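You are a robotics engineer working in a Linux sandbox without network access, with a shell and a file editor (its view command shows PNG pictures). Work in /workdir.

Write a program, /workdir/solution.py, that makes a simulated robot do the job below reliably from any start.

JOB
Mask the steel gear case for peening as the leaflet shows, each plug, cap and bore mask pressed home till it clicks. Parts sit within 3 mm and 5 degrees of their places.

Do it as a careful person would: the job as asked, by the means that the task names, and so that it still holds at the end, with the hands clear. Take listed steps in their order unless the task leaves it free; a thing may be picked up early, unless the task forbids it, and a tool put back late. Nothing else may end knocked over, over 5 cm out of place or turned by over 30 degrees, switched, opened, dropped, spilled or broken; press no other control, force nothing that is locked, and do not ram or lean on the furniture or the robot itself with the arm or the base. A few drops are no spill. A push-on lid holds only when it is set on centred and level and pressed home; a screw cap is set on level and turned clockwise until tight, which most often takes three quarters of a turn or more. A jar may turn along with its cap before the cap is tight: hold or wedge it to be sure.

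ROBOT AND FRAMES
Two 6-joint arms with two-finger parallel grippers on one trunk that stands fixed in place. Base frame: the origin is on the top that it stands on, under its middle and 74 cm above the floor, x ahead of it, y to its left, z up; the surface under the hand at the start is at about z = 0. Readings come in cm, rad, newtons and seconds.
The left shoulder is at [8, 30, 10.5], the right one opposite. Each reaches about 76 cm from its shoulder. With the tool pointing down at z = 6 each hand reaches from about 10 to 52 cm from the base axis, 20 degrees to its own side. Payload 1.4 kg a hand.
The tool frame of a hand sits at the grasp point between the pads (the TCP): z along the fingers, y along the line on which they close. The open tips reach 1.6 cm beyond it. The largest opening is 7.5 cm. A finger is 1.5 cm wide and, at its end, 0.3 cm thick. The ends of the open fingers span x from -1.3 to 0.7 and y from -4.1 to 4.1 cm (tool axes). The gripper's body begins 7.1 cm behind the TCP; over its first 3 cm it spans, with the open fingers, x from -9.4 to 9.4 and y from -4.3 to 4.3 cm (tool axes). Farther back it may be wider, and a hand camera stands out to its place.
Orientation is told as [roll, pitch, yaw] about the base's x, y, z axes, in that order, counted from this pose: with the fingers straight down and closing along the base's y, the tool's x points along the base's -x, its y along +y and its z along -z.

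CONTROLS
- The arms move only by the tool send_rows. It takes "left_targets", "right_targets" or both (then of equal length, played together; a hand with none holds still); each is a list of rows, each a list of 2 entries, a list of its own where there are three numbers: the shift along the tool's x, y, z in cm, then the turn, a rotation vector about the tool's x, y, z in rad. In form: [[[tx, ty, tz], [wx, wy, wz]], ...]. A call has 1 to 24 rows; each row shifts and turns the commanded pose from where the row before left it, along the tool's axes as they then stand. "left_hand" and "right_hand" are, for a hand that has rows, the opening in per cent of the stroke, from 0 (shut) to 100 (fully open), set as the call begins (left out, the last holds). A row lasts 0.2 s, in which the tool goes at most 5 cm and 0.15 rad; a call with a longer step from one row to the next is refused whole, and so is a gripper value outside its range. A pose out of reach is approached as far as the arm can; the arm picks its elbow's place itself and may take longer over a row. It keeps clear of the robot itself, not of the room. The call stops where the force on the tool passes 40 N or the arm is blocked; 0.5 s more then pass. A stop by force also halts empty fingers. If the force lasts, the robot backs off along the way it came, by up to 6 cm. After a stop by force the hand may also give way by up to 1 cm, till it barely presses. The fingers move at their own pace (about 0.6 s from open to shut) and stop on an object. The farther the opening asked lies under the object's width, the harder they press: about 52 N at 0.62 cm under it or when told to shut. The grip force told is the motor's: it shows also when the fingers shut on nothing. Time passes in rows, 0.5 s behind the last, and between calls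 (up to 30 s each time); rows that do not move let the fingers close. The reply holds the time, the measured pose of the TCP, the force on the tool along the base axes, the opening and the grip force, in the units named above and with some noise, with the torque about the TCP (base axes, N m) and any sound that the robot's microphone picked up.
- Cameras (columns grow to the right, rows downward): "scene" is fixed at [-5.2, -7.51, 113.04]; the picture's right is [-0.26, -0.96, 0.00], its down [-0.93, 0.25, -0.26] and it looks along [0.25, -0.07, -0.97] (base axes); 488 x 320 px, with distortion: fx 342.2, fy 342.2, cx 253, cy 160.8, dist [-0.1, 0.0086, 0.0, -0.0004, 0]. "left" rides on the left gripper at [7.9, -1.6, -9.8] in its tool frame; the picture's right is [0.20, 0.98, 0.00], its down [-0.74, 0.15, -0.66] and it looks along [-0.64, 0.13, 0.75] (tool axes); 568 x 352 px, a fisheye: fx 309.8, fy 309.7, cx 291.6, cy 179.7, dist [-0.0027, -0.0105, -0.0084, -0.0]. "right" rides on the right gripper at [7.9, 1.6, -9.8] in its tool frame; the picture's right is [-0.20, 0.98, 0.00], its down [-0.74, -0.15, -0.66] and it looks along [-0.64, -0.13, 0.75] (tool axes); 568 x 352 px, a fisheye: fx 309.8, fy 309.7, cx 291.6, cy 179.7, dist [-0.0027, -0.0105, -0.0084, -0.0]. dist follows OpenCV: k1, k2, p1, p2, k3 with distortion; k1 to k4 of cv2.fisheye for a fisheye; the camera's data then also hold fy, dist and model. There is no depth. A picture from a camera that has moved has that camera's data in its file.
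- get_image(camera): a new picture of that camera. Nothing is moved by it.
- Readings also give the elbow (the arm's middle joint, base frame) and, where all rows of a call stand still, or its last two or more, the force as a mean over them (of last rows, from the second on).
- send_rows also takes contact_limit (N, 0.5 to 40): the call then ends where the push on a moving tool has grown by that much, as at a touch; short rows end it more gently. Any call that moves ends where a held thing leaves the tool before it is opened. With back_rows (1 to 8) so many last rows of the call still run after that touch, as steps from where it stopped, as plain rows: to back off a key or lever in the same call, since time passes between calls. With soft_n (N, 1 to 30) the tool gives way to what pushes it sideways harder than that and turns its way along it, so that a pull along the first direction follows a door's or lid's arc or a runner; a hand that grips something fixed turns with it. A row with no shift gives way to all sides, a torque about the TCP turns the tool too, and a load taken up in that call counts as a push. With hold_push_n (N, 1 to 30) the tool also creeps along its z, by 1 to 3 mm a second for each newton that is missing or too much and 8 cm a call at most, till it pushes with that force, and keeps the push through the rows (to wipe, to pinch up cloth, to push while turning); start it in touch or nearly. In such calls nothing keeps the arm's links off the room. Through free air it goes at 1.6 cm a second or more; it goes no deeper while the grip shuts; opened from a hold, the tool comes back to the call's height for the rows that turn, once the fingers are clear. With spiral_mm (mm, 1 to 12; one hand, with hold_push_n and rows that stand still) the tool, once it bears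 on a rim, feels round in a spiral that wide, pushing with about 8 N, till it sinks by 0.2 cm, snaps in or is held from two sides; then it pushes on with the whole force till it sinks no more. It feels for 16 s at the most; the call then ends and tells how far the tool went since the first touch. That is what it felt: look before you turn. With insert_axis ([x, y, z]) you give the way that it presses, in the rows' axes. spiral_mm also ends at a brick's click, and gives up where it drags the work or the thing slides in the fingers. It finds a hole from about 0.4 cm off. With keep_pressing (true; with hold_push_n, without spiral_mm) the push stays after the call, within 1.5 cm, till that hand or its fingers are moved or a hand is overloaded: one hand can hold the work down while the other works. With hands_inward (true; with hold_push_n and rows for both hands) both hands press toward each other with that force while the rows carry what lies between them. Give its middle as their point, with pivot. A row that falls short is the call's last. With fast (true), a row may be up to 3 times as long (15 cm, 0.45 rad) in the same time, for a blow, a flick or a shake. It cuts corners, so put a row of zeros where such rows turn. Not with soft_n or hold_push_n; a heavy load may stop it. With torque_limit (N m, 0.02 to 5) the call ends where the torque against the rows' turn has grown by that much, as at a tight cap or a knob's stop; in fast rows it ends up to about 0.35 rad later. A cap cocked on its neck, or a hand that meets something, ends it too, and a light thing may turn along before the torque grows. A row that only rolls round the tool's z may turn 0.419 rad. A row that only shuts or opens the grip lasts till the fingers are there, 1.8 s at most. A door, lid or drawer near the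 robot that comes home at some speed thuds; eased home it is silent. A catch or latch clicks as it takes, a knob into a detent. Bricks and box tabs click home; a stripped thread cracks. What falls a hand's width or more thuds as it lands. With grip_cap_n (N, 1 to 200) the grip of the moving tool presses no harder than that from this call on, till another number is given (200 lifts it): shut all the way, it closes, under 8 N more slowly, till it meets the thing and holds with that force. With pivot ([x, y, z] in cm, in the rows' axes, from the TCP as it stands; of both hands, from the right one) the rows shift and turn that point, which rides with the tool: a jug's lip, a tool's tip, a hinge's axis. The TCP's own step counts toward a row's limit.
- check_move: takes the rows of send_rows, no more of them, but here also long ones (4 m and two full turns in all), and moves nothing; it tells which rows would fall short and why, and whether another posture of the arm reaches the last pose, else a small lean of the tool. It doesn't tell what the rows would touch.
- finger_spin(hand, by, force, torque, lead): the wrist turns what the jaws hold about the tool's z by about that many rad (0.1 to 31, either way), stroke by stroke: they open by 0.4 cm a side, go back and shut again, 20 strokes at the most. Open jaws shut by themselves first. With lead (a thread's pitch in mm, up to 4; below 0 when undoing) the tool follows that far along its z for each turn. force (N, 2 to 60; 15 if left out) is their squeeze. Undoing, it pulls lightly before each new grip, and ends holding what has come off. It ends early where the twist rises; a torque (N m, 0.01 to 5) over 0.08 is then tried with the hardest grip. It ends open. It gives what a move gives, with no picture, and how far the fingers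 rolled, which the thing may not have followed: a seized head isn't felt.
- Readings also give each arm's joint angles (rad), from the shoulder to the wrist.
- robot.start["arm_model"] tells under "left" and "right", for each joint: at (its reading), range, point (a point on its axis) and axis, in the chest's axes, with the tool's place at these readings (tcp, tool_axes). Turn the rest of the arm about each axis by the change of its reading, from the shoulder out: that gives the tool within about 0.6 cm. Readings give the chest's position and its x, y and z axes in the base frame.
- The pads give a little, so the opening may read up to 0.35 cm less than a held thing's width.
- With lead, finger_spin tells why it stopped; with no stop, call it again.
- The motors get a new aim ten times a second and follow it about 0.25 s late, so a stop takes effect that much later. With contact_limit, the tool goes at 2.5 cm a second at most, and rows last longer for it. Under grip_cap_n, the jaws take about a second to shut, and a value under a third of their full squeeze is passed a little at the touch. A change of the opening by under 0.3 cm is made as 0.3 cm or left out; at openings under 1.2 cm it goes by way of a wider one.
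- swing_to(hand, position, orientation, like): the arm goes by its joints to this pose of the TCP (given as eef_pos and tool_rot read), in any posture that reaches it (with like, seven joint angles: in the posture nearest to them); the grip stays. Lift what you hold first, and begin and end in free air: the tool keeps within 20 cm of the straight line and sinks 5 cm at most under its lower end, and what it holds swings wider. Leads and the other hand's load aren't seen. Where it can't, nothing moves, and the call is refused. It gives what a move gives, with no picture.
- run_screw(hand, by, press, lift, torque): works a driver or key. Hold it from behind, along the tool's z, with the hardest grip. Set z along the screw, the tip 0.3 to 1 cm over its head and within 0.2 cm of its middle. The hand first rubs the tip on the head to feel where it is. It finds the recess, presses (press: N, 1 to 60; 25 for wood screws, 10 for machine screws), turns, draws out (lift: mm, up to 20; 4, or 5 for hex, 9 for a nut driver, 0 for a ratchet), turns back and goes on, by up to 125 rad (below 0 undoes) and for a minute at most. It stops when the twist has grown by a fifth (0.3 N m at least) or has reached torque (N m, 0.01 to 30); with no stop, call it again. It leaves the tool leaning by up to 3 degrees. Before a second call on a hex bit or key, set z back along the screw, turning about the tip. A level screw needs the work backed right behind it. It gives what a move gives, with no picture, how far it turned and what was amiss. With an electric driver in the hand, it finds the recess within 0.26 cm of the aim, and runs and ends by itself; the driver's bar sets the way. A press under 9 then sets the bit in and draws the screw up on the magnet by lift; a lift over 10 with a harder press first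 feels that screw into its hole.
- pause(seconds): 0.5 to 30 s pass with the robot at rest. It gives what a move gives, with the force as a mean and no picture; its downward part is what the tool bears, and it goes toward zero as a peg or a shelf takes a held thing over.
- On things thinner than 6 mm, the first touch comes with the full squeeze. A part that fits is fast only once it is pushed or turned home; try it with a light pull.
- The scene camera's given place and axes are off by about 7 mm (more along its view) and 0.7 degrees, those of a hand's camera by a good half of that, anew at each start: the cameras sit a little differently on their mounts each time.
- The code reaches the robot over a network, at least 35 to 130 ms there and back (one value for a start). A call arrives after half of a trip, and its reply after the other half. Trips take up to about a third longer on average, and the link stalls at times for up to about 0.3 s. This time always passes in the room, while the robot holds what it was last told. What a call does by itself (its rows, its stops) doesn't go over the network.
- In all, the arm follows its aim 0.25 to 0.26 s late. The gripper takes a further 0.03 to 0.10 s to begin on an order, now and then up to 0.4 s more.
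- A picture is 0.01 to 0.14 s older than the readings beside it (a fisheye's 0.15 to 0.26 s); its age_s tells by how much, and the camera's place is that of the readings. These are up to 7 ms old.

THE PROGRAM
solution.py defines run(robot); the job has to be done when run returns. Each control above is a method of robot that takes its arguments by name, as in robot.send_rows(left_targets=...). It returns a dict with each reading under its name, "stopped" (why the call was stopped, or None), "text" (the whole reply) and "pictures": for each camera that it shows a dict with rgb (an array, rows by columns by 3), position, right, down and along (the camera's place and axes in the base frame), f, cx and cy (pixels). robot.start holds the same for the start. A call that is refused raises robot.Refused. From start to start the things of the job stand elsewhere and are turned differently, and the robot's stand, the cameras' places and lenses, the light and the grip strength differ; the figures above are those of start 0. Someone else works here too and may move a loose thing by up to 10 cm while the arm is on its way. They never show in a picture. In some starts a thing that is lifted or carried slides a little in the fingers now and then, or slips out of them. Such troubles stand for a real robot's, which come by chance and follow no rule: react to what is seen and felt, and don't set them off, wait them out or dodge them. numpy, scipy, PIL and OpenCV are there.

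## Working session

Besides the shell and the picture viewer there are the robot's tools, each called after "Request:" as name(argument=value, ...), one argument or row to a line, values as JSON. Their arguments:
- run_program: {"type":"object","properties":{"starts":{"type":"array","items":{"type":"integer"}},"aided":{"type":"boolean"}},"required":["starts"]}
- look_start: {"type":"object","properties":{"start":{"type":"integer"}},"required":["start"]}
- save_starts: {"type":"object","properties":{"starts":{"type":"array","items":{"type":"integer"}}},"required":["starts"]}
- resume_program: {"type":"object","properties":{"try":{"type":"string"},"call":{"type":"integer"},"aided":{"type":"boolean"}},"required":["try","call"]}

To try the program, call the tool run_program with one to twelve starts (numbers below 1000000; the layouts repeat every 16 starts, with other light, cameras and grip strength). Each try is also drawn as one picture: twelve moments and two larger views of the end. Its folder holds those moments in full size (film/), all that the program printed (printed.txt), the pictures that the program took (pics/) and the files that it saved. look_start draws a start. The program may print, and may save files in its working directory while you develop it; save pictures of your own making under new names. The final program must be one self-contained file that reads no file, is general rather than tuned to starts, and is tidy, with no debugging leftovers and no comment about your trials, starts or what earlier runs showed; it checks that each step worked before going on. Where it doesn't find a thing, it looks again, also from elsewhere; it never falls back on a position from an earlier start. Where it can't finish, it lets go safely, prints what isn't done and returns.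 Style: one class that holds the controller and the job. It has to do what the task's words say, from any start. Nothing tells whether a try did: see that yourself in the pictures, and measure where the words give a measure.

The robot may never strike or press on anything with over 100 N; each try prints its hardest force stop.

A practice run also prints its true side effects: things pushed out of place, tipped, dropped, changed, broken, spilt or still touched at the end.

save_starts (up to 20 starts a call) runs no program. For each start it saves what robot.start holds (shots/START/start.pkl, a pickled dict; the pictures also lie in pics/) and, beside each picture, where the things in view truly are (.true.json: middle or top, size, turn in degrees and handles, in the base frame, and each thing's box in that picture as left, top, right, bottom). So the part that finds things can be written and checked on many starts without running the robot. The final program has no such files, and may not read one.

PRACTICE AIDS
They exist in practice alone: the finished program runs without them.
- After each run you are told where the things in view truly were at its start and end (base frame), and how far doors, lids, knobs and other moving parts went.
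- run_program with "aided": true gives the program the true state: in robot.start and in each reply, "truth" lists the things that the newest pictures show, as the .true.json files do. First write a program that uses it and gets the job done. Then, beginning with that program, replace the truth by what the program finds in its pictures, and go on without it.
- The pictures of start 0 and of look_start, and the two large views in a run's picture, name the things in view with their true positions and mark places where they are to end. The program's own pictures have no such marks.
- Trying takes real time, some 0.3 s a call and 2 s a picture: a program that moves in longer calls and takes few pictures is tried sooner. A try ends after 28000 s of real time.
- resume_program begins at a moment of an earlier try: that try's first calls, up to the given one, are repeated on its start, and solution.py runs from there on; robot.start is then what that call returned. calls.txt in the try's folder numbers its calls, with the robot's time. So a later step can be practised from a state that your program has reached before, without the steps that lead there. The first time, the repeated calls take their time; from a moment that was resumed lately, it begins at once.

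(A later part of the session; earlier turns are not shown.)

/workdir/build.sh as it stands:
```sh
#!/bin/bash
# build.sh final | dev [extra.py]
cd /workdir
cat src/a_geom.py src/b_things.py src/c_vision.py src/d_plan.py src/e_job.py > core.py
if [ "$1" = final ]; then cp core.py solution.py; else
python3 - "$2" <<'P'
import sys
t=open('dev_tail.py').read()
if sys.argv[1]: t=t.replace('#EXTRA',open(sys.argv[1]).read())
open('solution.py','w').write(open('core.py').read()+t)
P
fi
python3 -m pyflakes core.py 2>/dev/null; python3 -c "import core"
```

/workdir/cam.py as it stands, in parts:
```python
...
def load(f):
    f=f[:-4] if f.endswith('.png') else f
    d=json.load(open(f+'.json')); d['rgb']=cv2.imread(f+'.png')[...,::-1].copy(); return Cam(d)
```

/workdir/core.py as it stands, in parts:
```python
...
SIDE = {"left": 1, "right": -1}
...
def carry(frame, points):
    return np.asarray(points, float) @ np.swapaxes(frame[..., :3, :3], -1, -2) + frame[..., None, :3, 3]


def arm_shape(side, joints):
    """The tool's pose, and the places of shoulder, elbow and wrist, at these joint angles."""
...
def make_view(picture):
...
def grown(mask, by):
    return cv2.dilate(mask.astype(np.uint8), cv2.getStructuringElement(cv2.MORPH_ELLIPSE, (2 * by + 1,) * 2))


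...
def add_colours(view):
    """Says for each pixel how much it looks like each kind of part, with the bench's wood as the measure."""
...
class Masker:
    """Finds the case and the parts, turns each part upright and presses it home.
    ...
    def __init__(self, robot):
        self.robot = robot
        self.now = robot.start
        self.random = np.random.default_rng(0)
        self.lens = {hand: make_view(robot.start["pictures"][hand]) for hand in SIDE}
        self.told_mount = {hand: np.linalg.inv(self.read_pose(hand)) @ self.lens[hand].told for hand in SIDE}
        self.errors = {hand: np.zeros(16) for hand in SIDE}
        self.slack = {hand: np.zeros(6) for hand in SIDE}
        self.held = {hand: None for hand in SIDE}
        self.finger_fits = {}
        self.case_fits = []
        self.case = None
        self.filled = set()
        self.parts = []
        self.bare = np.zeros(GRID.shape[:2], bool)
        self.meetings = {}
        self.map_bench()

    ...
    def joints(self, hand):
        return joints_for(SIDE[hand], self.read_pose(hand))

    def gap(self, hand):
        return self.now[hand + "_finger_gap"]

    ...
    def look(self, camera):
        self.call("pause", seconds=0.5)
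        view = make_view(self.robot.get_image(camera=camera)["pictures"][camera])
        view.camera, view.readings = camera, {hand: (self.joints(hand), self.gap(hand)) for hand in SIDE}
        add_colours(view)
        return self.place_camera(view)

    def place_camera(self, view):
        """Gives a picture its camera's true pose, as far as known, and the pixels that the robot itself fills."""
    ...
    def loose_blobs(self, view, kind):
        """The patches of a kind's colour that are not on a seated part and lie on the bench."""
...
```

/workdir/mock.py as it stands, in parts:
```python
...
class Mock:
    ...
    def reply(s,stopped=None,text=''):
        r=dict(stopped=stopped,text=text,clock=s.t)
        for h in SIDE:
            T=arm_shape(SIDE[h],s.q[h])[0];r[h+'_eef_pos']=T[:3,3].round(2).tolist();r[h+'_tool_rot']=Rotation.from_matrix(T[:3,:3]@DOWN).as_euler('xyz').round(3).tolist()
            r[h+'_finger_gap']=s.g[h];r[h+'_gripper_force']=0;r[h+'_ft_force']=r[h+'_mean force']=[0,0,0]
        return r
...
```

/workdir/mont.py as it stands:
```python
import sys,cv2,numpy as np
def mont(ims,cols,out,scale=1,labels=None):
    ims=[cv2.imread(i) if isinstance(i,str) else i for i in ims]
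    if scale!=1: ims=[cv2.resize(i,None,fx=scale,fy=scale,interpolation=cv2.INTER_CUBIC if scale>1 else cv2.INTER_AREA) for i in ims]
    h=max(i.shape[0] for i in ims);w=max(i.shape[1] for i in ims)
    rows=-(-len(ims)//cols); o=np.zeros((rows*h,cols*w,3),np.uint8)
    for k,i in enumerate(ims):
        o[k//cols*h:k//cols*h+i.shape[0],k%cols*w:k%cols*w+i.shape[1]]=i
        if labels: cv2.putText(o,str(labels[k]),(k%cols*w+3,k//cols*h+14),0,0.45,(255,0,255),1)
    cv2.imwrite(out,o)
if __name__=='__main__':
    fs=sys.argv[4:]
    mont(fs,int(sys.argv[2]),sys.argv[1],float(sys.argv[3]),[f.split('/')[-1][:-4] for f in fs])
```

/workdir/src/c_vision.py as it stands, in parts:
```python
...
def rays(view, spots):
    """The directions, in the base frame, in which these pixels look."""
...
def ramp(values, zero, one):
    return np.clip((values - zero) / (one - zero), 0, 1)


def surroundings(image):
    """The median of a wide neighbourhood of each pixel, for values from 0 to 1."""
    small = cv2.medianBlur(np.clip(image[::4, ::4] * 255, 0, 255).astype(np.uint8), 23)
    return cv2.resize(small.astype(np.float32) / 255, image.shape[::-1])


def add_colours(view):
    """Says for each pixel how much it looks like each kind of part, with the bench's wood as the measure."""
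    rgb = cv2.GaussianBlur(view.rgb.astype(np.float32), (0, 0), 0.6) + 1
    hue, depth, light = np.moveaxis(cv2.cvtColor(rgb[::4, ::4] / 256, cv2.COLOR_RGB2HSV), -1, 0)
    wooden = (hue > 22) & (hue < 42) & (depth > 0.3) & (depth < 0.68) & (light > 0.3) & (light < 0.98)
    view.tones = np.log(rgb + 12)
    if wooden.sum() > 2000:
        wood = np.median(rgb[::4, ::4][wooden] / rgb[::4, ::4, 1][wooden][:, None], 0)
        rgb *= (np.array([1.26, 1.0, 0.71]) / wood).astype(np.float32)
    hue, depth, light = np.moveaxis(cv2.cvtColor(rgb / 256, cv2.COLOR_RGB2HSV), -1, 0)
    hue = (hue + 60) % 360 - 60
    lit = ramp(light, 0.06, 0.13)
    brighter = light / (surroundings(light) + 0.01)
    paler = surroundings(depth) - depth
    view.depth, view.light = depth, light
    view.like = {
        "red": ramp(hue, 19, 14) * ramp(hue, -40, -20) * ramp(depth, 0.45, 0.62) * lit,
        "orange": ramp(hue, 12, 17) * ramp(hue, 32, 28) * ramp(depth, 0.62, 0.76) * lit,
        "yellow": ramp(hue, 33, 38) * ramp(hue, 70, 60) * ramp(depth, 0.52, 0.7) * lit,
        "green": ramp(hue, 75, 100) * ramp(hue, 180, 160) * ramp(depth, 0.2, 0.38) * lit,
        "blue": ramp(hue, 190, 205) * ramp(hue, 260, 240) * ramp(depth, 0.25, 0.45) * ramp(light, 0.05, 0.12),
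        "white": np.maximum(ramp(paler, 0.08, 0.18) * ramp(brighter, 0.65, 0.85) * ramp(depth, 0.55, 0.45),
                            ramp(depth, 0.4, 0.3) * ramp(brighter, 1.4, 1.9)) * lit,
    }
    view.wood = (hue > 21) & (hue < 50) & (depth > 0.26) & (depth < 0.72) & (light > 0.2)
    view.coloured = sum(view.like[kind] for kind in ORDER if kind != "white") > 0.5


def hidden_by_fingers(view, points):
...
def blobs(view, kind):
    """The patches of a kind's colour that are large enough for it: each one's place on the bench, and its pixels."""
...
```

```bash
cd /workdir; cat > an2.py <<'E'
import pickle,sys
from core import *
np.set_printoptions(suppress=True,linewidth=200,formatter={'float':lambda x:f'{x:6.1f}'})
for d in ('010_start0','010_start10'):
    sd,D=pickle.load(open(f'runs/{d}/fric.pkl','rb'))
    print(d,D[0][1]*1000)
    for j in range(5):
        i0=[i for i,x in enumerate(D) if x[0]==f'j{j} ramp'][0];i1=[i for i,x in enumerate(D) if x[0]=='back' and i>i0][0]
        print(j,'cmd-q',np.array([(x[1]-x[2])[j]*1000 for x in D[i0:i1]]))
        print('   others sd',np.array([(x[1]-x[2])*1000 for x in D[i0:i1]]).std(0))
        P=[x[4] for x in D[i0:i1] if x[0]=='pic' and x[4]]
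        print('   vis-enc tip mm',*[ (carry(a,[[-4,-1.5,14]])-carry(b,[[-4,-1.5,14]]))[0]*10 for a,b in P])
    for t in ['off']+[f'dither{k}' for k in range(4)]+[f'down{n}' for n in (3,6,12,20)]:
      for lag in ((0,1) if t[:2]=='do' else (0,)):
        X=[D[i+lag] for i,x in enumerate(D) if x[0]==t]
        e=np.array([x[1]-x[2] for x in X])*1000
        c=np.array([(carry(arm_shape(sd,x[2])[0],[[0,0,3]])-carry(arm_shape(sd,x[1])[0],[[0,0,3]]))[0]*10 for x in X])
        print(f'{t:8s}',lag,'mean',e.mean(0),'sd',e.std(0),'tip mm',c.mean(0),c.std(0))
E
python3 an2.py
```

```text
010_start0 [ 287.0  222.3 1647.4 1213.0   23.5 -268.6]
0 cmd-q [   7.9    7.9    7.1    8.6    6.5    6.8    6.8    6.6    4.4    3.6    1.6   -0.4    0.4   -2.6   -2.6   -2.6   -3.3   -2.9   -0.4    0.3   -0.7]
   others sd [   4.2    1.0    1.0    0.7    0.8    2.3]
   vis-enc tip mm [   0.3   -0.7   -0.5] [   0.2   -0.6   -0.7] [   0.0    1.1   -0.3] [   0.1    1.3   -0.7]
1 cmd-q [  11.4   11.7   11.3    9.7   12.8   15.4   15.4   15.4   12.7   10.1    6.7    2.3   -0.5   -2.3   -7.0   -7.0   -8.3  -10.8   -9.6  -12.4  -12.5]
   others sd [   1.1   10.2    1.7    1.1    0.5    1.3]
   vis-enc tip mm [   0.0    0.9   -0.4] [   0.3    0.4   -0.3] [   0.4   -0.2   -0.7] [   0.0    0.2   -1.0]
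2 cmd-q [   6.5    6.0    5.9    6.7    5.5    6.4    6.0    5.5    3.6   -0.2   -2.7   -6.1   -4.2   -5.6   -4.1   -6.4   -9.0   -6.3   -9.3   -2.9   -2.5]
   others sd [   0.8    0.8    5.7    1.6    1.0    0.9]
   vis-enc tip mm [   0.7    0.1   -0.6] [   0.4    0.3   -0.7] [   0.4    0.3   -0.7] [   0.0    0.2   -0.5]
3 cmd-q [  10.2    9.7   13.2    9.4   10.1   12.4   12.1   12.1    9.1    5.7    3.4    2.7   -2.4   -4.7   -6.1   -6.2   -2.3   -5.0    0.1   -2.8   -2.8]
   others sd [   1.6    0.7    1.9    6.9    0.9    1.3]
   vis-enc tip mm [   0.6    0.5   -0.7] [   0.4    0.9   -0.8] [   0.3   -0.1   -0.5] [   0.0    0.2   -0.8]
4 cmd-q [   4.1    4.1    6.6    5.6    7.7   10.8   10.8   10.8    6.8    3.7    1.8    1.6   -1.4   -4.4   -7.5   -7.4   -1.0   -4.0   -7.0   -2.7   -2.7]
   others sd [   1.4    0.5    1.4    1.2    5.9    1.1]
   vis-enc tip mm [   0.1    0.5   -0.6] [  -0.2   -0.1   -0.6] [  -0.2    0.9   -0.8] [  -0.2    0.2   -0.7]
off      0 mean [   4.6    0.1   -5.5    4.0   -0.1    3.3] sd [   4.2    9.4    6.9    4.9    5.4    4.6] tip mm [  -0.1   -1.6   -1.3] [   1.6    1.9    2.8]
dither0  0 mean [   2.9   -3.3   -4.6    4.1    1.1    1.0] sd [   1.6    3.7    3.3    1.9    1.3    2.0] tip mm [  -0.0   -1.2   -2.1] [   1.2    0.4    0.7]
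dither1  0 mean [   2.6   -1.3   -4.5    3.3    1.1    2.4] sd [   2.1    3.3    3.8    2.7    1.1    2.7] tip mm [  -0.1   -1.2   -1.5] [   0.8    0.8    1.1]
dither2  0 mean [   5.0    1.9   -5.3    5.0   -0.3    2.8] sd [   1.6    1.2    2.1    1.9    0.8    1.8] tip mm [   0.3   -1.6   -0.8] [   0.4    0.4    0.6]
dither3  0 mean [   5.4    1.5   -8.8    5.9   -1.2    4.1] sd [   1.9    3.3    2.3    2.3    1.9    2.6] tip mm [  -0.4   -1.7   -1.7] [   0.5    0.4    0.5]
down3    0 mean [   8.2   -5.3    5.3   -4.6   -4.1    6.3] sd [   3.2    0.7    3.9    1.7    1.6    2.5] tip mm [   0.6   -1.9   -0.2] [   0.8    0.7    0.9]
down3    1 mean [   7.9   -5.6    5.6   -5.0   -3.9    6.3] sd [   3.0    0.8    4.5    2.0    1.6    2.5] tip mm [   0.6   -1.8   -0.2] [   0.8    0.7    0.9]
down6    0 mean [   5.0    4.6    1.9   -0.3   -0.2    4.6] sd [   0.8    0.8    4.9    3.9    1.9    2.4] tip mm [   1.0   -1.5    1.7] [   0.5    0.5    1.2]
down6    1 mean [   4.8    4.6    1.9   -0.3   -0.2    4.6] sd [   0.8    1.2    5.7    5.0    1.9    2.1] tip mm [   1.0   -1.4    1.7] [   0.4    0.5    1.2]
down12   0 mean [   7.4    3.8    4.1   -4.1    0.5    7.3] sd [   1.0    0.9    3.4    2.6    0.5    2.8] tip mm [   0.8   -2.5    2.1] [   0.5    0.2    0.7]
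down12   1 mean [   7.2    3.2    4.5   -4.7    0.7    7.2] sd [   1.0    0.3    2.9    2.0    0.5    2.9] tip mm [   0.8   -2.5    2.1] [   0.5    0.2    0.6]
down20   0 mean [   8.0    1.6    2.3   -1.8    3.0    8.7] sd [   0.9    0.7    4.6    3.7    2.9    1.9] tip mm [   1.1   -3.2    1.1] [   0.4    0.8    1.2]
down20   1 mean [   8.0    1.7    2.1   -1.7    3.0    8.7] sd [   1.0    0.8    4.4    3.6    2.9    1.9] tip mm [   1.1   -3.2    1.0] [   0.4    0.8    1.2]
010_start10 [-538.4  496.4 1259.0 1373.8   14.0 -1117.3]
0 cmd-q [   5.4    5.4    4.8    3.8    3.1    2.8    2.6    2.4    0.3   -0.6   -1.1   -4.8   -3.5   -6.5   -6.3   -6.3   -4.4   -3.1   -2.6   -3.5   -3.8]
   others sd [   4.0    1.0    1.4    1.2    0.5    1.1]
   vis-enc tip mm [   1.0   -3.4    3.1] [   1.1   -3.2    3.2] [   2.3   -1.3    3.0] [   2.6   -1.4    2.9]
1 cmd-q [  10.7   10.8   12.9    3.0    7.8   11.2   11.2    8.6    5.6    3.8   -0.5   -2.9   -6.2  -10.4  -11.4  -11.4   -9.4  -13.6  -14.7  -18.5  -18.8]
   others sd [   0.4   10.7    2.4    2.2    0.5    0.8]
   vis-enc tip mm [   2.5   -1.4    3.2] [   2.7   -1.5    3.0] [   2.6   -1.6    2.8] [   2.5   -1.8    2.6]
2 cmd-q [   5.7    6.2    8.5    7.6    7.9    9.6    9.6    9.1    6.9    4.1    0.7    6.7    6.2    4.1    3.8    3.8    0.4    7.0    1.9   -0.7    0.2]
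   others sd [   0.7    0.7    3.2    2.4    0.7    0.4]
   vis-enc tip mm [   2.7   -1.7    2.8] [   2.7   -1.7    3.1] [   2.5   -1.6    2.8] [   2.7   -1.3    2.8]
3 cmd-q [  -4.2   -4.8   -2.2   -5.2   -2.6    0.1   -0.0   -0.6   -4.8   -7.9   -8.6   -8.8   -8.7   -9.7  -10.4   -9.8  -12.8   -0.9   -6.2   -9.2   -7.0]
   others sd [   0.6    0.7    2.0    3.7    0.8    0.6]
   vis-enc tip mm [   2.3   -2.0    3.0] [   2.7   -1.8    2.9] [   2.3   -2.0    2.7] [   2.2   -2.0    2.9]
4 cmd-q [   6.4    6.4    1.8    4.8    4.2    7.2    7.2    7.2    4.2    1.2   -1.8   -4.8   -7.8   -5.0   -8.0   -8.0  -11.0  -10.4  -10.7  -14.6  -14.6]
   others sd [   0.8    0.9    1.2    1.0    7.6    0.8]
   vis-enc tip mm [   1.5   -2.3    3.0] [   2.1   -2.2    2.8] [   2.3   -1.9    2.5] [   2.2   -1.7    2.6]
off      0 mean [  -0.3   -1.6   -1.5   -2.2   -3.2    0.6] sd [   3.7    9.3    5.7    3.8    6.1    5.6] tip mm [  -0.4    1.1   -1.0] [   1.8    1.9    3.6]
dither0  0 mean [   1.6    1.4   -6.6    0.5   -4.5    1.2] sd [   2.3    2.8    6.4    3.8    1.6    1.6] tip mm [  -1.2    1.1   -1.2] [   0.9    0.9    0.9]
dither1  0 mean [  -0.7   -1.5   -5.1   -0.2   -4.5    2.0] sd [   1.1    2.2    3.2    2.0    0.9    1.4] tip mm [  -0.5    1.6   -1.9] [   0.6    0.5    1.0]
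dither2  0 mean [  -1.3   -3.9   -1.8   -2.1   -3.9    0.4] sd [   1.0    2.2    2.6    2.0    1.6    0.4] tip mm [  -0.2    1.6   -1.9] [   0.5    0.4    0.9]
dither3  0 mean [  -0.9   -1.3   -1.4   -2.8   -3.9    1.0] sd [   0.9    0.8    1.8    2.1    0.9    0.8] tip mm [  -0.3    1.5   -0.9] [   0.4    0.4    0.3]
down3    0 mean [   1.3   -6.6    8.5   -7.9   -6.5   -0.6] sd [   1.3    1.0    6.5    5.9    2.6    1.0] tip mm [   0.3    0.8   -0.5] [   0.3    0.3    1.4]
down3    1 mean [   1.3   -6.8    8.9   -8.1   -6.5   -0.6] sd [   1.3    0.7    6.7    6.0    2.6    1.0] tip mm [   0.3    0.8   -0.5] [   0.3    0.3    1.4]
down6    0 mean [  -0.2   -5.1   11.4  -10.0   -3.4    1.8] sd [   0.4    0.9    8.3    5.1    1.5    2.1] tip mm [   0.5    0.5    0.9] [   0.6    0.4    1.8]
down6    1 mean [  -0.5   -5.3   11.6  -10.2   -3.0    1.6] sd [   0.4    1.3    8.7    5.5    1.6    2.2] tip mm [   0.5    0.5    0.9] [   0.5    0.4    1.8]
down12   0 mean [  -0.7   -4.2    8.9   -8.2   -2.2    2.1] sd [   0.6    0.3    4.1    2.5    0.6    1.4] tip mm [   0.4    0.5    0.6] [   0.5    0.3    1.0]
down12   1 mean [  -0.6   -4.5    9.5   -8.8   -2.4    2.2] sd [   0.6    0.8    4.9    3.1    0.4    1.4] tip mm [   0.4    0.5    0.6] [   0.5    0.3    1.0]
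down20   0 mean [  -0.6   -8.0    7.8   -5.8   -3.8    2.5] sd [   0.8    1.6    3.0    2.1    2.0    1.4] tip mm [   0.8    0.6   -1.1] [   0.1    0.3    0.2]
down20   1 mean [  -0.6   -7.9    7.6   -6.4   -3.5    2.5] sd [   0.6    1.4    3.0    1.5    1.8    1.7] tip mm [   0.6    0.7   -1.1] [   0.4    0.3    0.3]
```

```bash
cd /workdir; python3 - <<'E'
import pickle
log,views,st=pickle.load(open('runs/009_start0/log.pkl','rb'))
print({k:v for k,v in log[86][2].items() if k not in('text','pictures')})
print([ (p.kind,p.spot[:2].round(0).tolist(),round(float(p.worth),2)) for p in st['parts']])
log,views,st=pickle.load(open('runs/009_start10/log.pkl','rb'))
print([ (p.kind,p.spot[:2].round(0).tolist(),round(float(p.worth),2)) for p in st['parts']])
E
python3 mont.py tmp/a.png 2 1.2 runs/009_start0/map.png runs/009_start10/map.png runs/009_start0/pics/004_scene.png runs/009_start10/pics/004_scene.png
```

```text
{'stopped': 'stopped in row 5 (right hand): it sank and bears again, or is held from two sides; the commanded pose is now the measured one', 'clock': 101.8, 'left_eef_pos': [18.32, 40.28, 12.31], 'left_tool_rot': [-0.002, -0.089, 0.705], 'left_ft_force': [1.4, 1.1, 0.7], 'left_mean force': [0.43, 0.05, -0.92], 'left_torque': [-0.03, 0.01, 0.02], 'left_finger_gap': 7.5, 'left_gripper_force': 0.0, 'left_joint angles': [-0.698, -0.342, 0.0, 2.103, 1.292, 1.569, 0.007], 'left_elbow': [0.7, 25.58, 35.4], 'right_eef_pos': [32.64, -21.26, 5.37], 'right_tool_rot': [0.054, -0.037, -0.682], 'right_ft_force': [0.8, -0.6, 1.2], 'right_mean force': [-0.22, -0.75, 9.15], 'right_torque': [-0.07, 0.08, 0.0], 'right_finger_gap': 2.07, 'right_gripper_force': 52.0, 'right_joint angles': [0.192, 0.11, 0.0, 1.991, 0.976, 1.564, 0.874], 'right_elbow': [10.81, -29.09, 36.7], "right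 joints allow a turn about the tool's z of": [1.047, -3.142], 'the right tool went since the first touch': [-0.02, 0.05, -0.13], 'chest position': [-0.0, -0.0, 10.49], 'chest axes': [[1.0, 0.0, 0.0], [0.0, 1.0, 0.0], [0.0, 0.0, 1.0]], 'heard': 'snap', 'stopped in row 5 (right hand)': 'it sank and bears again, or is held from two sides; the commanded pose is now the measured one'}
[('red', [28.0, 8.0], 1.0), ('red', [15.0, -20.0], 1.0), ('red', [14.0, -11.0], 1.0), ('yellow', [48.0, -64.0], 0.91), ('yellow', [45.0, -56.0], 0.94), ('yellow', [48.0, -6.0], 0.99), ('yellow', [41.0, 9.0], 0.97), ('blue', [38.0, -1.0], 0.98), ('blue', [39.0, 15.0], 1.0), ('blue', [17.0, -29.0], 0.99), ('white', [39.0, -1.0], 0.29), ('white', [40.0, 16.0], 0.4), ('white', [31.0, 22.0], 1.0), ('white', [6.0, -37.0], 0.82), ('white', [3.0, -36.0], 0.29), ('white', [11.0, 37.0], 0.2), ('blue', [24.0, -61.0], 0.96), ('white', [26.0, -7.0], 0.81), ('white', [36.0, -51.0], 0.98), ('white', [37.0, -5.0], 0.66), ('white', [51.0, -23.0], 0.53), ('white', [49.0, -40.0], 0.55), ('white', [52.0, -13.0], 0.43), ('white', [24.0, -27.0], 0.18), ('white', [23.0, -37.0], 0.25), ('yellow', [48.0, -63.0], 1.0), ('white', [48.0, -52.0], 0.5), ('white', [29.0, -46.0], 0.98), ('white', [4.0, -25.0], 0.4), ('white', [27.0, 5.0], 0.91), ('white', [36.0, 4.0], 0.98), ('white', [37.0, -4.0], 0.29), ('white', [16.0, -30.0], 0.42), ('white', [25.0, -14.0], 0.7), ('white', [24.0, -16.0], 0.16), ('white', [7.0, 23.0], 0.97), ('white', [60.0, 30.0], 0.41), ('white', [9.0, 34.0], 0.74), ('white', [14.0, 47.0], 0.19), ('white', [9.0, 53.0], 0.38), ('white', [13.0, 52.0], 0.45), ('white', [63.0, 11.0], 0.28), ('white', [8.0, 41.0], 0.5), ('white', [36.0, 2.0], 0.46), ('white', [32.0, -63.0], 1.0), ('white', [24.0, -61.0], 0.2),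 ('white', [36.0, -47.0], 0.64), ('white', [65.0, -53.0], 0.97), ('white', [38.0, -39.0], 0.25), ('white', [60.0, -45.0], 0.51), ('white', [23.0, -46.0], 0.45), ('white', [24.0, -55.0], 0.49), ('white', [2.0, -92.0], 0.24), ('white', [50.0, -29.0], 0.27), ('red', [14.0, 8.0], 1.0), ('red', [22.0, 14.0], 1.0), ('red', [13.0, 14.0], 1.0)]
[('red', [38.0, -31.0], 1.0), ('red', [43.0, -17.0], 1.0), ('red', [18.0, 20.0], 1.0), ('yellow', [43.0, -27.0], 0.97), ('yellow', [14.0, -24.0], 0.98), ('blue', [33.0, -36.0], 1.0), ('blue', [29.0, -34.0], 0.99), ('blue', [23.0, 31.0], 1.0), ('white', [34.0, -61.0], 0.4), ('white', [34.0, -37.0], 0.74), ('white', [30.0, -35.0], 0.6), ('white', [26.0, 35.0], 0.91), ('white', [40.0, 77.0], 0.21), ('white', [41.0, 79.0], 0.15), ('white', [34.0, 76.0], 0.36), ('white', [35.0, -18.0], 0.82), ('white', [39.0, -13.0], 0.98), ('red', [19.0, 10.0], 1.0), ('yellow', [13.0, 8.0], 0.99), ('red', [42.0, 24.0], 1.0), ('white', [51.0, -6.0], 0.37), ('white', [51.0, 9.0], 0.42), ('white', [27.0, 23.0], 0.96), ('white', [28.0, -25.0], 0.46), ('yellow', [31.0, 40.0], 1.0), ('blue', [42.0, 32.0], 1.0), ('white', [51.0, -0.0], 0.53), ('white', [23.0, 32.0], 0.83), ('white', [29.0, 36.0], 0.37), ('white', [42.0, 31.0], 0.37), ('white', [51.0, -16.0], 0.39), ('red', [50.0, 29.0], 1.0), ('white', [43.0, 34.0], 0.44), ('white', [39.0, 30.0], 0.89), ('white', [26.0, -17.0], 0.85), ('white', [27.0, -28.0], 0.97), ('white', [32.0, 36.0], 0.58), ('white', [39.0, 27.0], 0.9), ('white', [6.0, 26.0], 0.33), ('white', [1.0, 40.0], 1.0), ('white', [31.0, 23.0], 0.32), ('white', [28.0, 44.0], 0.16), ('white', [37.0, 34.0], 0.9), ('white', [25.0, -9.0], 0.52), ('white', [35.0, -9.0], 0.74), ('white', [35.0, -27.0], 0.24), ('white', [6.0, -25.0], 0.75), ('white', [3.0, -36.0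], 0.91), ('white', [60.0, -28.0], 0.36), ('blue', [36.0, -37.0], 0.25), ('white', [15.0, 27.0], 0.18), ('white', [13.0, 29.0], 0.21)]
```

View /workdir/tmp/a.png

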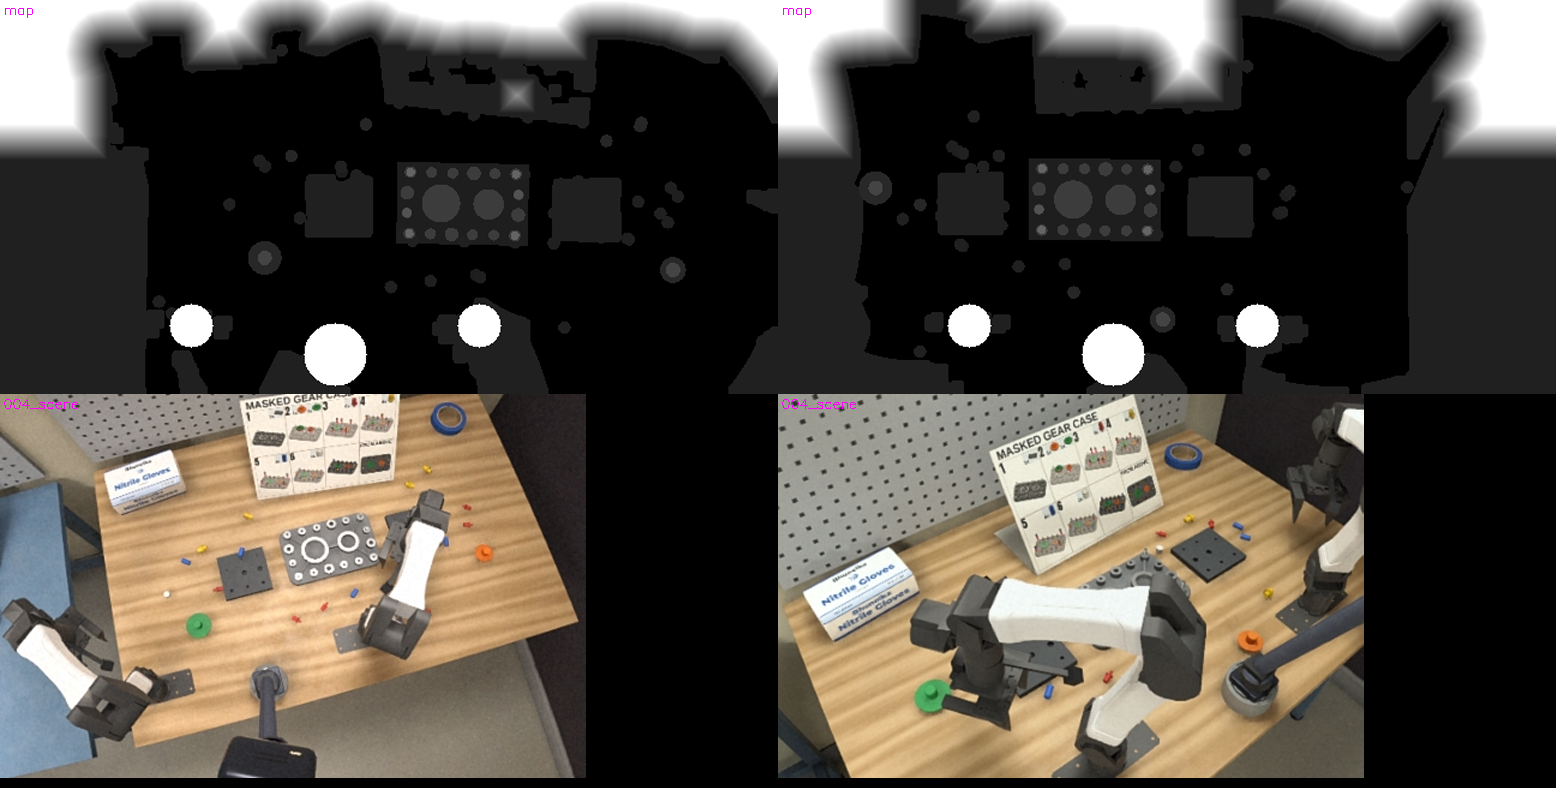

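```bash
cd /workdir
cat > rep.py <<'E'
"""replay helper: views of a logged run with its final calibration"""
import pickle,sys,os
from core import *
np.set_printoptions(precision=2,suppress=True,linewidth=200)
def load(d):
    log,tv,st=pickle.load(open(f'/workdir/runs/{d}/log.pkl','rb'))
    m=Masker(SimpleNamespace(start=log[0][2]))
    for k in ('errors','case','case_fits','finger_fits'): setattr(m,k,st[k])
    m.log,m.tv,m.st=log,tv,st
    return m
def pics(m): return [i for i,(n,k,r) in enumerate(m.log) if n=='get_image']
def view(m,i):
    cam=m.log[i][1]['camera'];j=i
    while m.log[j][0]=='get_image' or isinstance(m.log[j][2],str): j-=1
    m.now=m.log[j][2]
    v=make_view(m.log[i][2]['pictures'][cam]);v.camera,v.readings,v.n=cam,{h:(m.joints(h),m.gap(h)) for h in SIDE},i
    add_colours(v);return m.place_camera(v)
def crop(v,c,r=24,z=4,img=None):
    img=v.rgb if img is None else img
    M=np.array([[z,0,-z*(c[0]-r)],[0,z,-z*(c[1]-r)]],float)
    return cv2.warpAffine(img,M,(2*r*z,2*r*z),flags=cv2.INTER_CUBIC),M
def sheet(ims,cols,out='/workdir/tmp/a.png'):
    ims=list(ims);ims+=[0*ims[0]]*(-len(ims)%cols)
    cv2.imwrite(out,np.vstack([np.hstack(ims[i:i+cols]) for i in range(0,len(ims),cols)])[...,::-1])
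def label(im,t): return cv2.putText(np.ascontiguousarray(im),t,(2,12),0,.42,(255,0,255),1)
E
cat > w1.py <<'E'
from rep import *
ims=[]
for d in ('009_start0','009_start10'):
    m=load(d);L=[]
    for i in pics(m)[:24]:
        v=view(m,i)
        for b in m.loose_blobs(v,'white'):
            around=(grown(b.mask,9)>grown(b.mask,4))&~v.blocked
            w=(v.wood|(v.light<.38))[around].mean()*np.exp(-np.log(b.size)**2)
            if w>.55: L.append((tuple(b.spot[:2].round(0)),label(crop(v,b.centre,20,3)[0],f'{i} {b.spot[0]:.0f},{b.spot[1]:.0f} {w:.1f}')))
    print(len(L));ims+=[x[1] for x in sorted(L,key=lambda x:x[0])]
sheet(ims,13)
E
python3 w1.py
```

```text
35
42
```

View /workdir/tmp/a.png

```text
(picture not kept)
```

```bash
cd /workdir; python3 - <<'E'
import json,glob
for k in range(16):
    T={}
    for f in glob.glob(f'shots/{k}/pics/*.true.json'):
        d=json.load(open(f));d=d['things'] if isinstance(d,dict) else d
        for t in d:
            if t['name'].startswith('white'): T[tuple(t['centre'])]=(t.get('size'),f.split('_')[-1][:5])
    print(k,T)
E
ls runs/*/log.pkl; head -c 700 shots/0/pics/000_left.true.json
```

```text
0 {}
1 {}
2 {}
3 {(20.4, -63.4, 0.7): ([1.6, 1.6, 1.8], 'left.')}
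4 {}
5 {}
6 {(32.4, -9.2, 0.7): ([1.6, 1.6, 1.8], 'left.'), (15.4, -31.8, 0.9): ([1.6, 1.6, 1.8], 'left.')}
7 {}
8 {}
9 {(41.2, -1.6, 0.9): ([1.6, 1.6, 1.8], 'left.')}
10 {}
11 {(40.9, 46.6, 0.9): ([1.6, 1.6, 1.8], 'left.'), (33.9, -32.7, 0.9): ([1.6, 1.6, 1.8], 'left.')}
12 {(33.0, -67.2, 0.9): ([1.6, 1.6, 1.8], 'left.')}
13 {}
14 {}
15 {(24.6, 8.4, 0.9): ([1.6, 1.6, 1.8], 'left.'), (42.6, -56.7, 0.9): ([1.6, 1.6, 1.8], 'left.')}
runs/005_start12/log.pkl
runs/005_start3/log.pkl
runs/005_start4/log.pkl
runs/005_start5/log.pkl
runs/006_start13/log.pkl
runs/006_start4/log.pkl
runs/008_start0/log.pkl
runs/008_start4/log.pkl
runs/009_start0/log.pkl
runs/009_start10/log.pkl
runs/010_start0/log.pkl
runs/010_start10/log.pkl
{"time_s": 0.0, "things": [{"name": "large bore mask", "centre": [20.2, 15.2, 1.7], "size": [7.0, 7.0, 3.4], "yaw": 52.0, "tilt": 0, "foot_top_z": [0.0, 3.4]}, {"name": "small bore mask", "centre": [19.4, -69.8, 1.7], "size": [5.4, 5.4, 3.4], "yaw": 122.0, "tilt": 0, "foot_top_z": [0.0, 3.4]}, {"name": "red masking plug", "centre": [29.0, 7.9, 0.7], "size": [1.6, 1.6, 2.8], "yaw": -28.0, "tilt": 97, "foot_top_z": [-0.4, 1.9], "box": [17, -74, 64, -28]}, {"name": "red masking plug", "centre": [16.4, -19.9, 0.7], "size": [1.6, 1.6, 2.8], "yaw": -170.0, "tilt": 97, "foot_top_z": [-0.4, 1.9]}, {"name": "red masking plug", "centre": [14.8, -11.4, 0.7], "size": [1.6, 1.6, 2.8], "yaw": 108.0, "tilt
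```

```bash
cd /workdir; python3 - <<'E'
import re
s=open('src/c_vision.py').read()
old=s[s.index("    brighter = light / (surroundings(light)"):s.index("    view.depth, view.light")]
s=s.replace(old,'''    view.wood = (hue > 21) & (hue < 50) & (depth > 0.26) & (depth < 0.72) & (light > 0.2)
    wood_light, wood_depth = (near_mean(image, view.wood) for image in (light, depth))
    white = ramp(light / wood_light, 0.7, 0.9) * ramp(depth / wood_depth, 0.7, 0.5)
''')
s=s.replace('''        "white": np.maximum(ramp(paler, 0.08, 0.18) * ramp(brighter, 0.65, 0.85) * ramp(depth, 0.55, 0.45),
                            ramp(depth, 0.4, 0.3) * ramp(brighter, 1.4, 1.9)) * lit,
    }
    view.wood = (hue > 21) & (hue < 50) & (depth > 0.26) & (depth < 0.72) & (light > 0.2)
''','''        "white": cv2.morphologyEx(white, cv2.MORPH_OPEN, np.ones((3, 3))),
    }
''')
s=s.replace("view.depth, view.light = depth, light","view.light = light")
old=s[s.index("def surroundings"):s.index("def add_colours")]
s=s.replace(old,'''def near_mean(image, mask):
    """For each pixel, the mean of the nearest pixels of a mask."""
    total, weight = (sum(share * cv2.GaussianBlur(values[::4, ::4].astype(np.float32), (0, 0), blur)
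                         for share, blur in ((1, 3), (0.02, 14))) for values in (image * mask, mask))
    return cv2.resize((total + 1e-5) / (weight + 2e-5), image.shape[::-1])


''')
open('src/c_vision.py','w').write(s)
E
./build.sh final
cat > w2.py <<'E'
from rep import *
import glob,json
from PIL import Image
ims=[]
for d in sorted(glob.glob('runs/00[3-9]_*')):
    L={}
    for f in sorted(glob.glob(d+'/pics/*.png'))[:32]:
        if 'scene' in f: continue
        p=json.load(open(f[:-3]+'json'));p['rgb']=np.array(Image.open(f).convert('RGB'));v=make_view(p);v.pose=v.told;add_colours(v);v.blocked=np.zeros(v.light.shape,bool)
        for b in blobs(v,'white'):
            around=(grown(b.mask,9)>grown(b.mask,4))
            w=(v.wood|(v.light<.38))[around].mean()*np.exp(-np.log(b.size)**2)
            if w>.2 and rays(v,b.centre)[2]<-.45 and 0<b.spot[0]<56 and not(abs(b.spot[0]-32)<12 and v.wood[around].mean()<.3):
                k=tuple((b.spot[:2]/5).round())
                if w>L.get(k,(0,))[0]: L[k]=(w,label(crop(v,b.centre,20,3)[0],f'{d[-2:]} {b.spot[0]:.0f},{b.spot[1]:.0f} {w:.1f}'))
    print(d,len(L));ims+=[L[k][1] for k in sorted(L)]
sheet(ims[:143],13)
E
python3 w2.py
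```

```text
runs/003_start0 9
runs/004_start4 7
runs/005_start12 13
runs/005_start3 13
runs/005_start4 14
runs/005_start5 12
runs/006_start13 17
runs/006_start4 27
runs/007_start0 9
runs/008_start0 10
runs/008_start4 3
runs/009_start0 29
runs/009_start10 30
```

View /workdir/tmp/a.png

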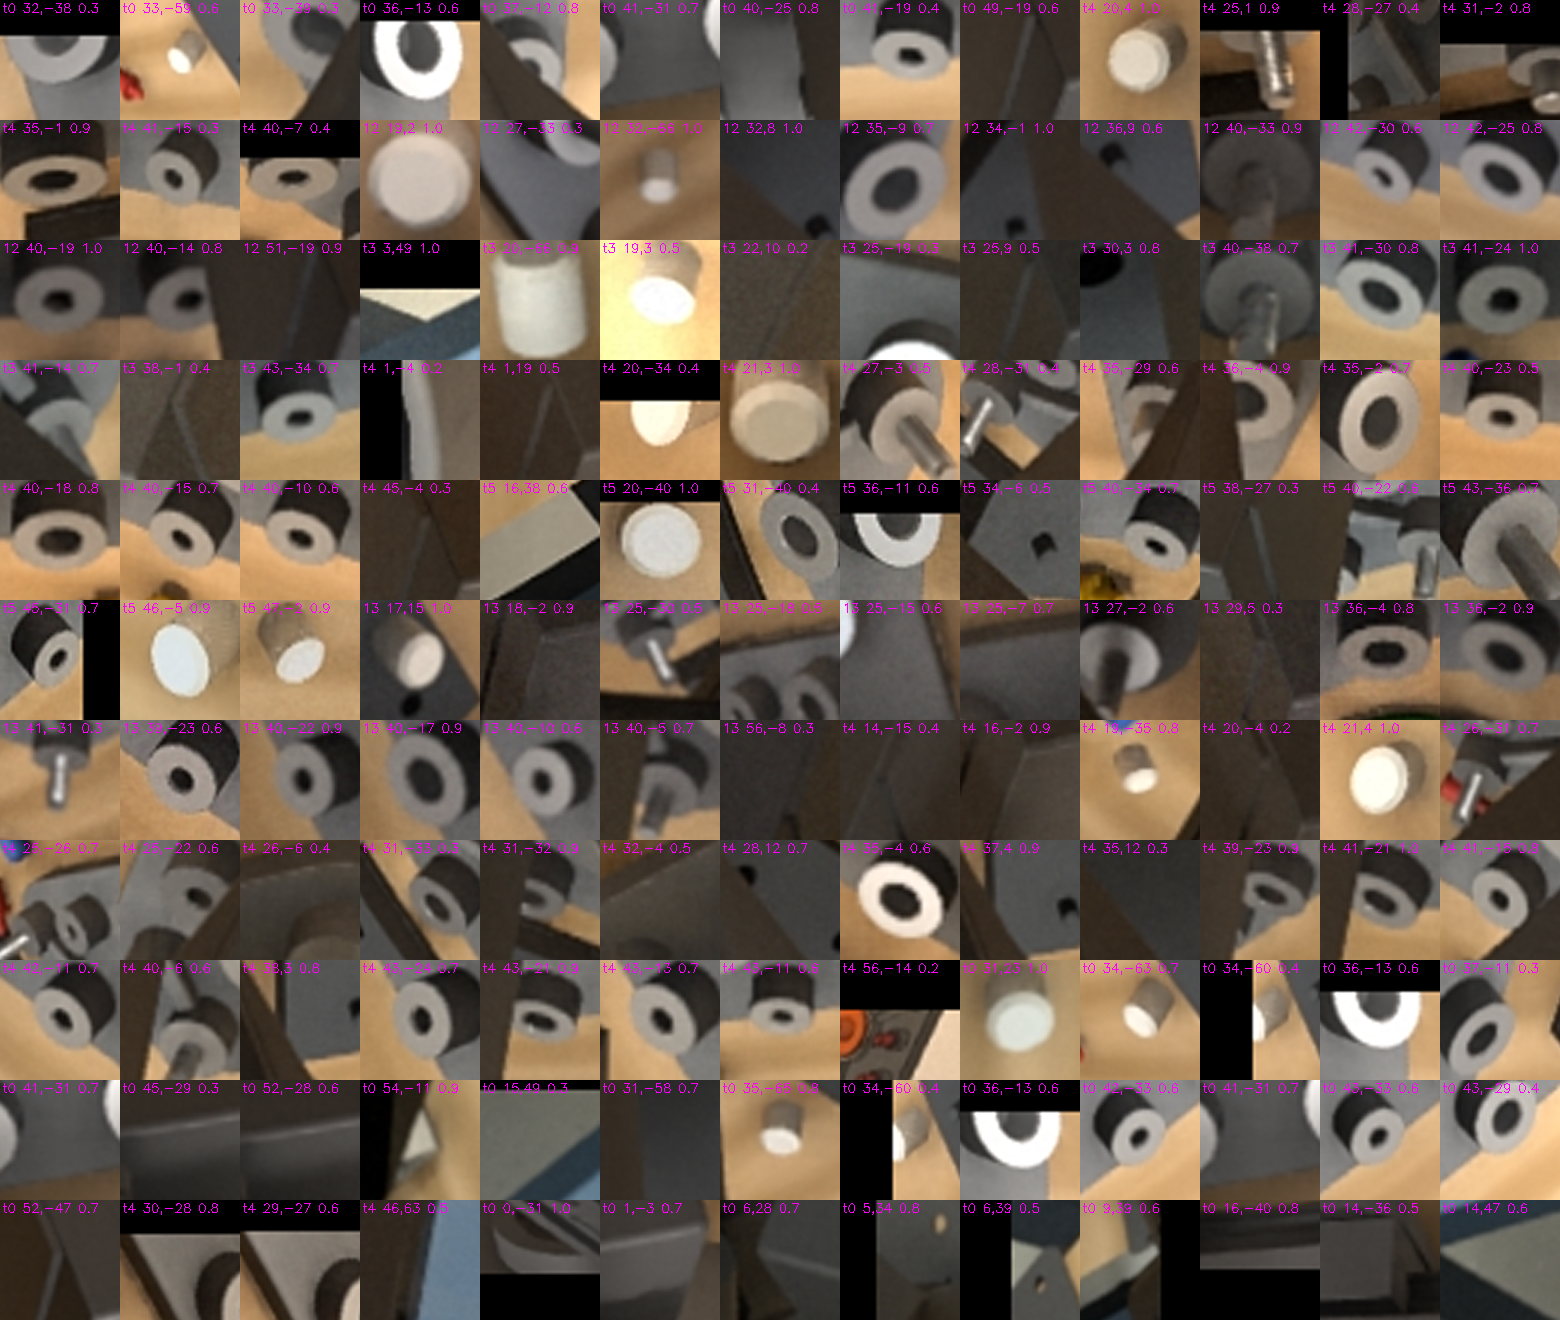

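```bash
cd /workdir; python3 - <<'E'
s=open('src/c_vision.py').read()
s=s.replace('''(near_mean(image, view.wood) for image in (light, depth))''','''(near_mean(image, view.wood * ramp(light, 0.3, 0.6)) for image in (light, depth))''')
s=s.replace('''"""For each pixel, the mean of the nearest pixels of a mask."""''','''"""For each pixel, the weighted mean of the nearest pixels that have any weight."""''')
s=s.replace("def near_mean(image, mask):","def near_mean(image, weights):").replace("(image * mask, mask))","(image * weights, weights))")
s=s.replace("(total + 1e-5) / (weight + 2e-5)","(total + 1.2e-4) / (weight + 2e-4)")
open('src/c_vision.py','w').write(s)
E
./build.sh final; sed -i 's/w>.55/w>.2/; s/\[:24\]//' w1.py; python3 w1.py
```

```text
27
26
```

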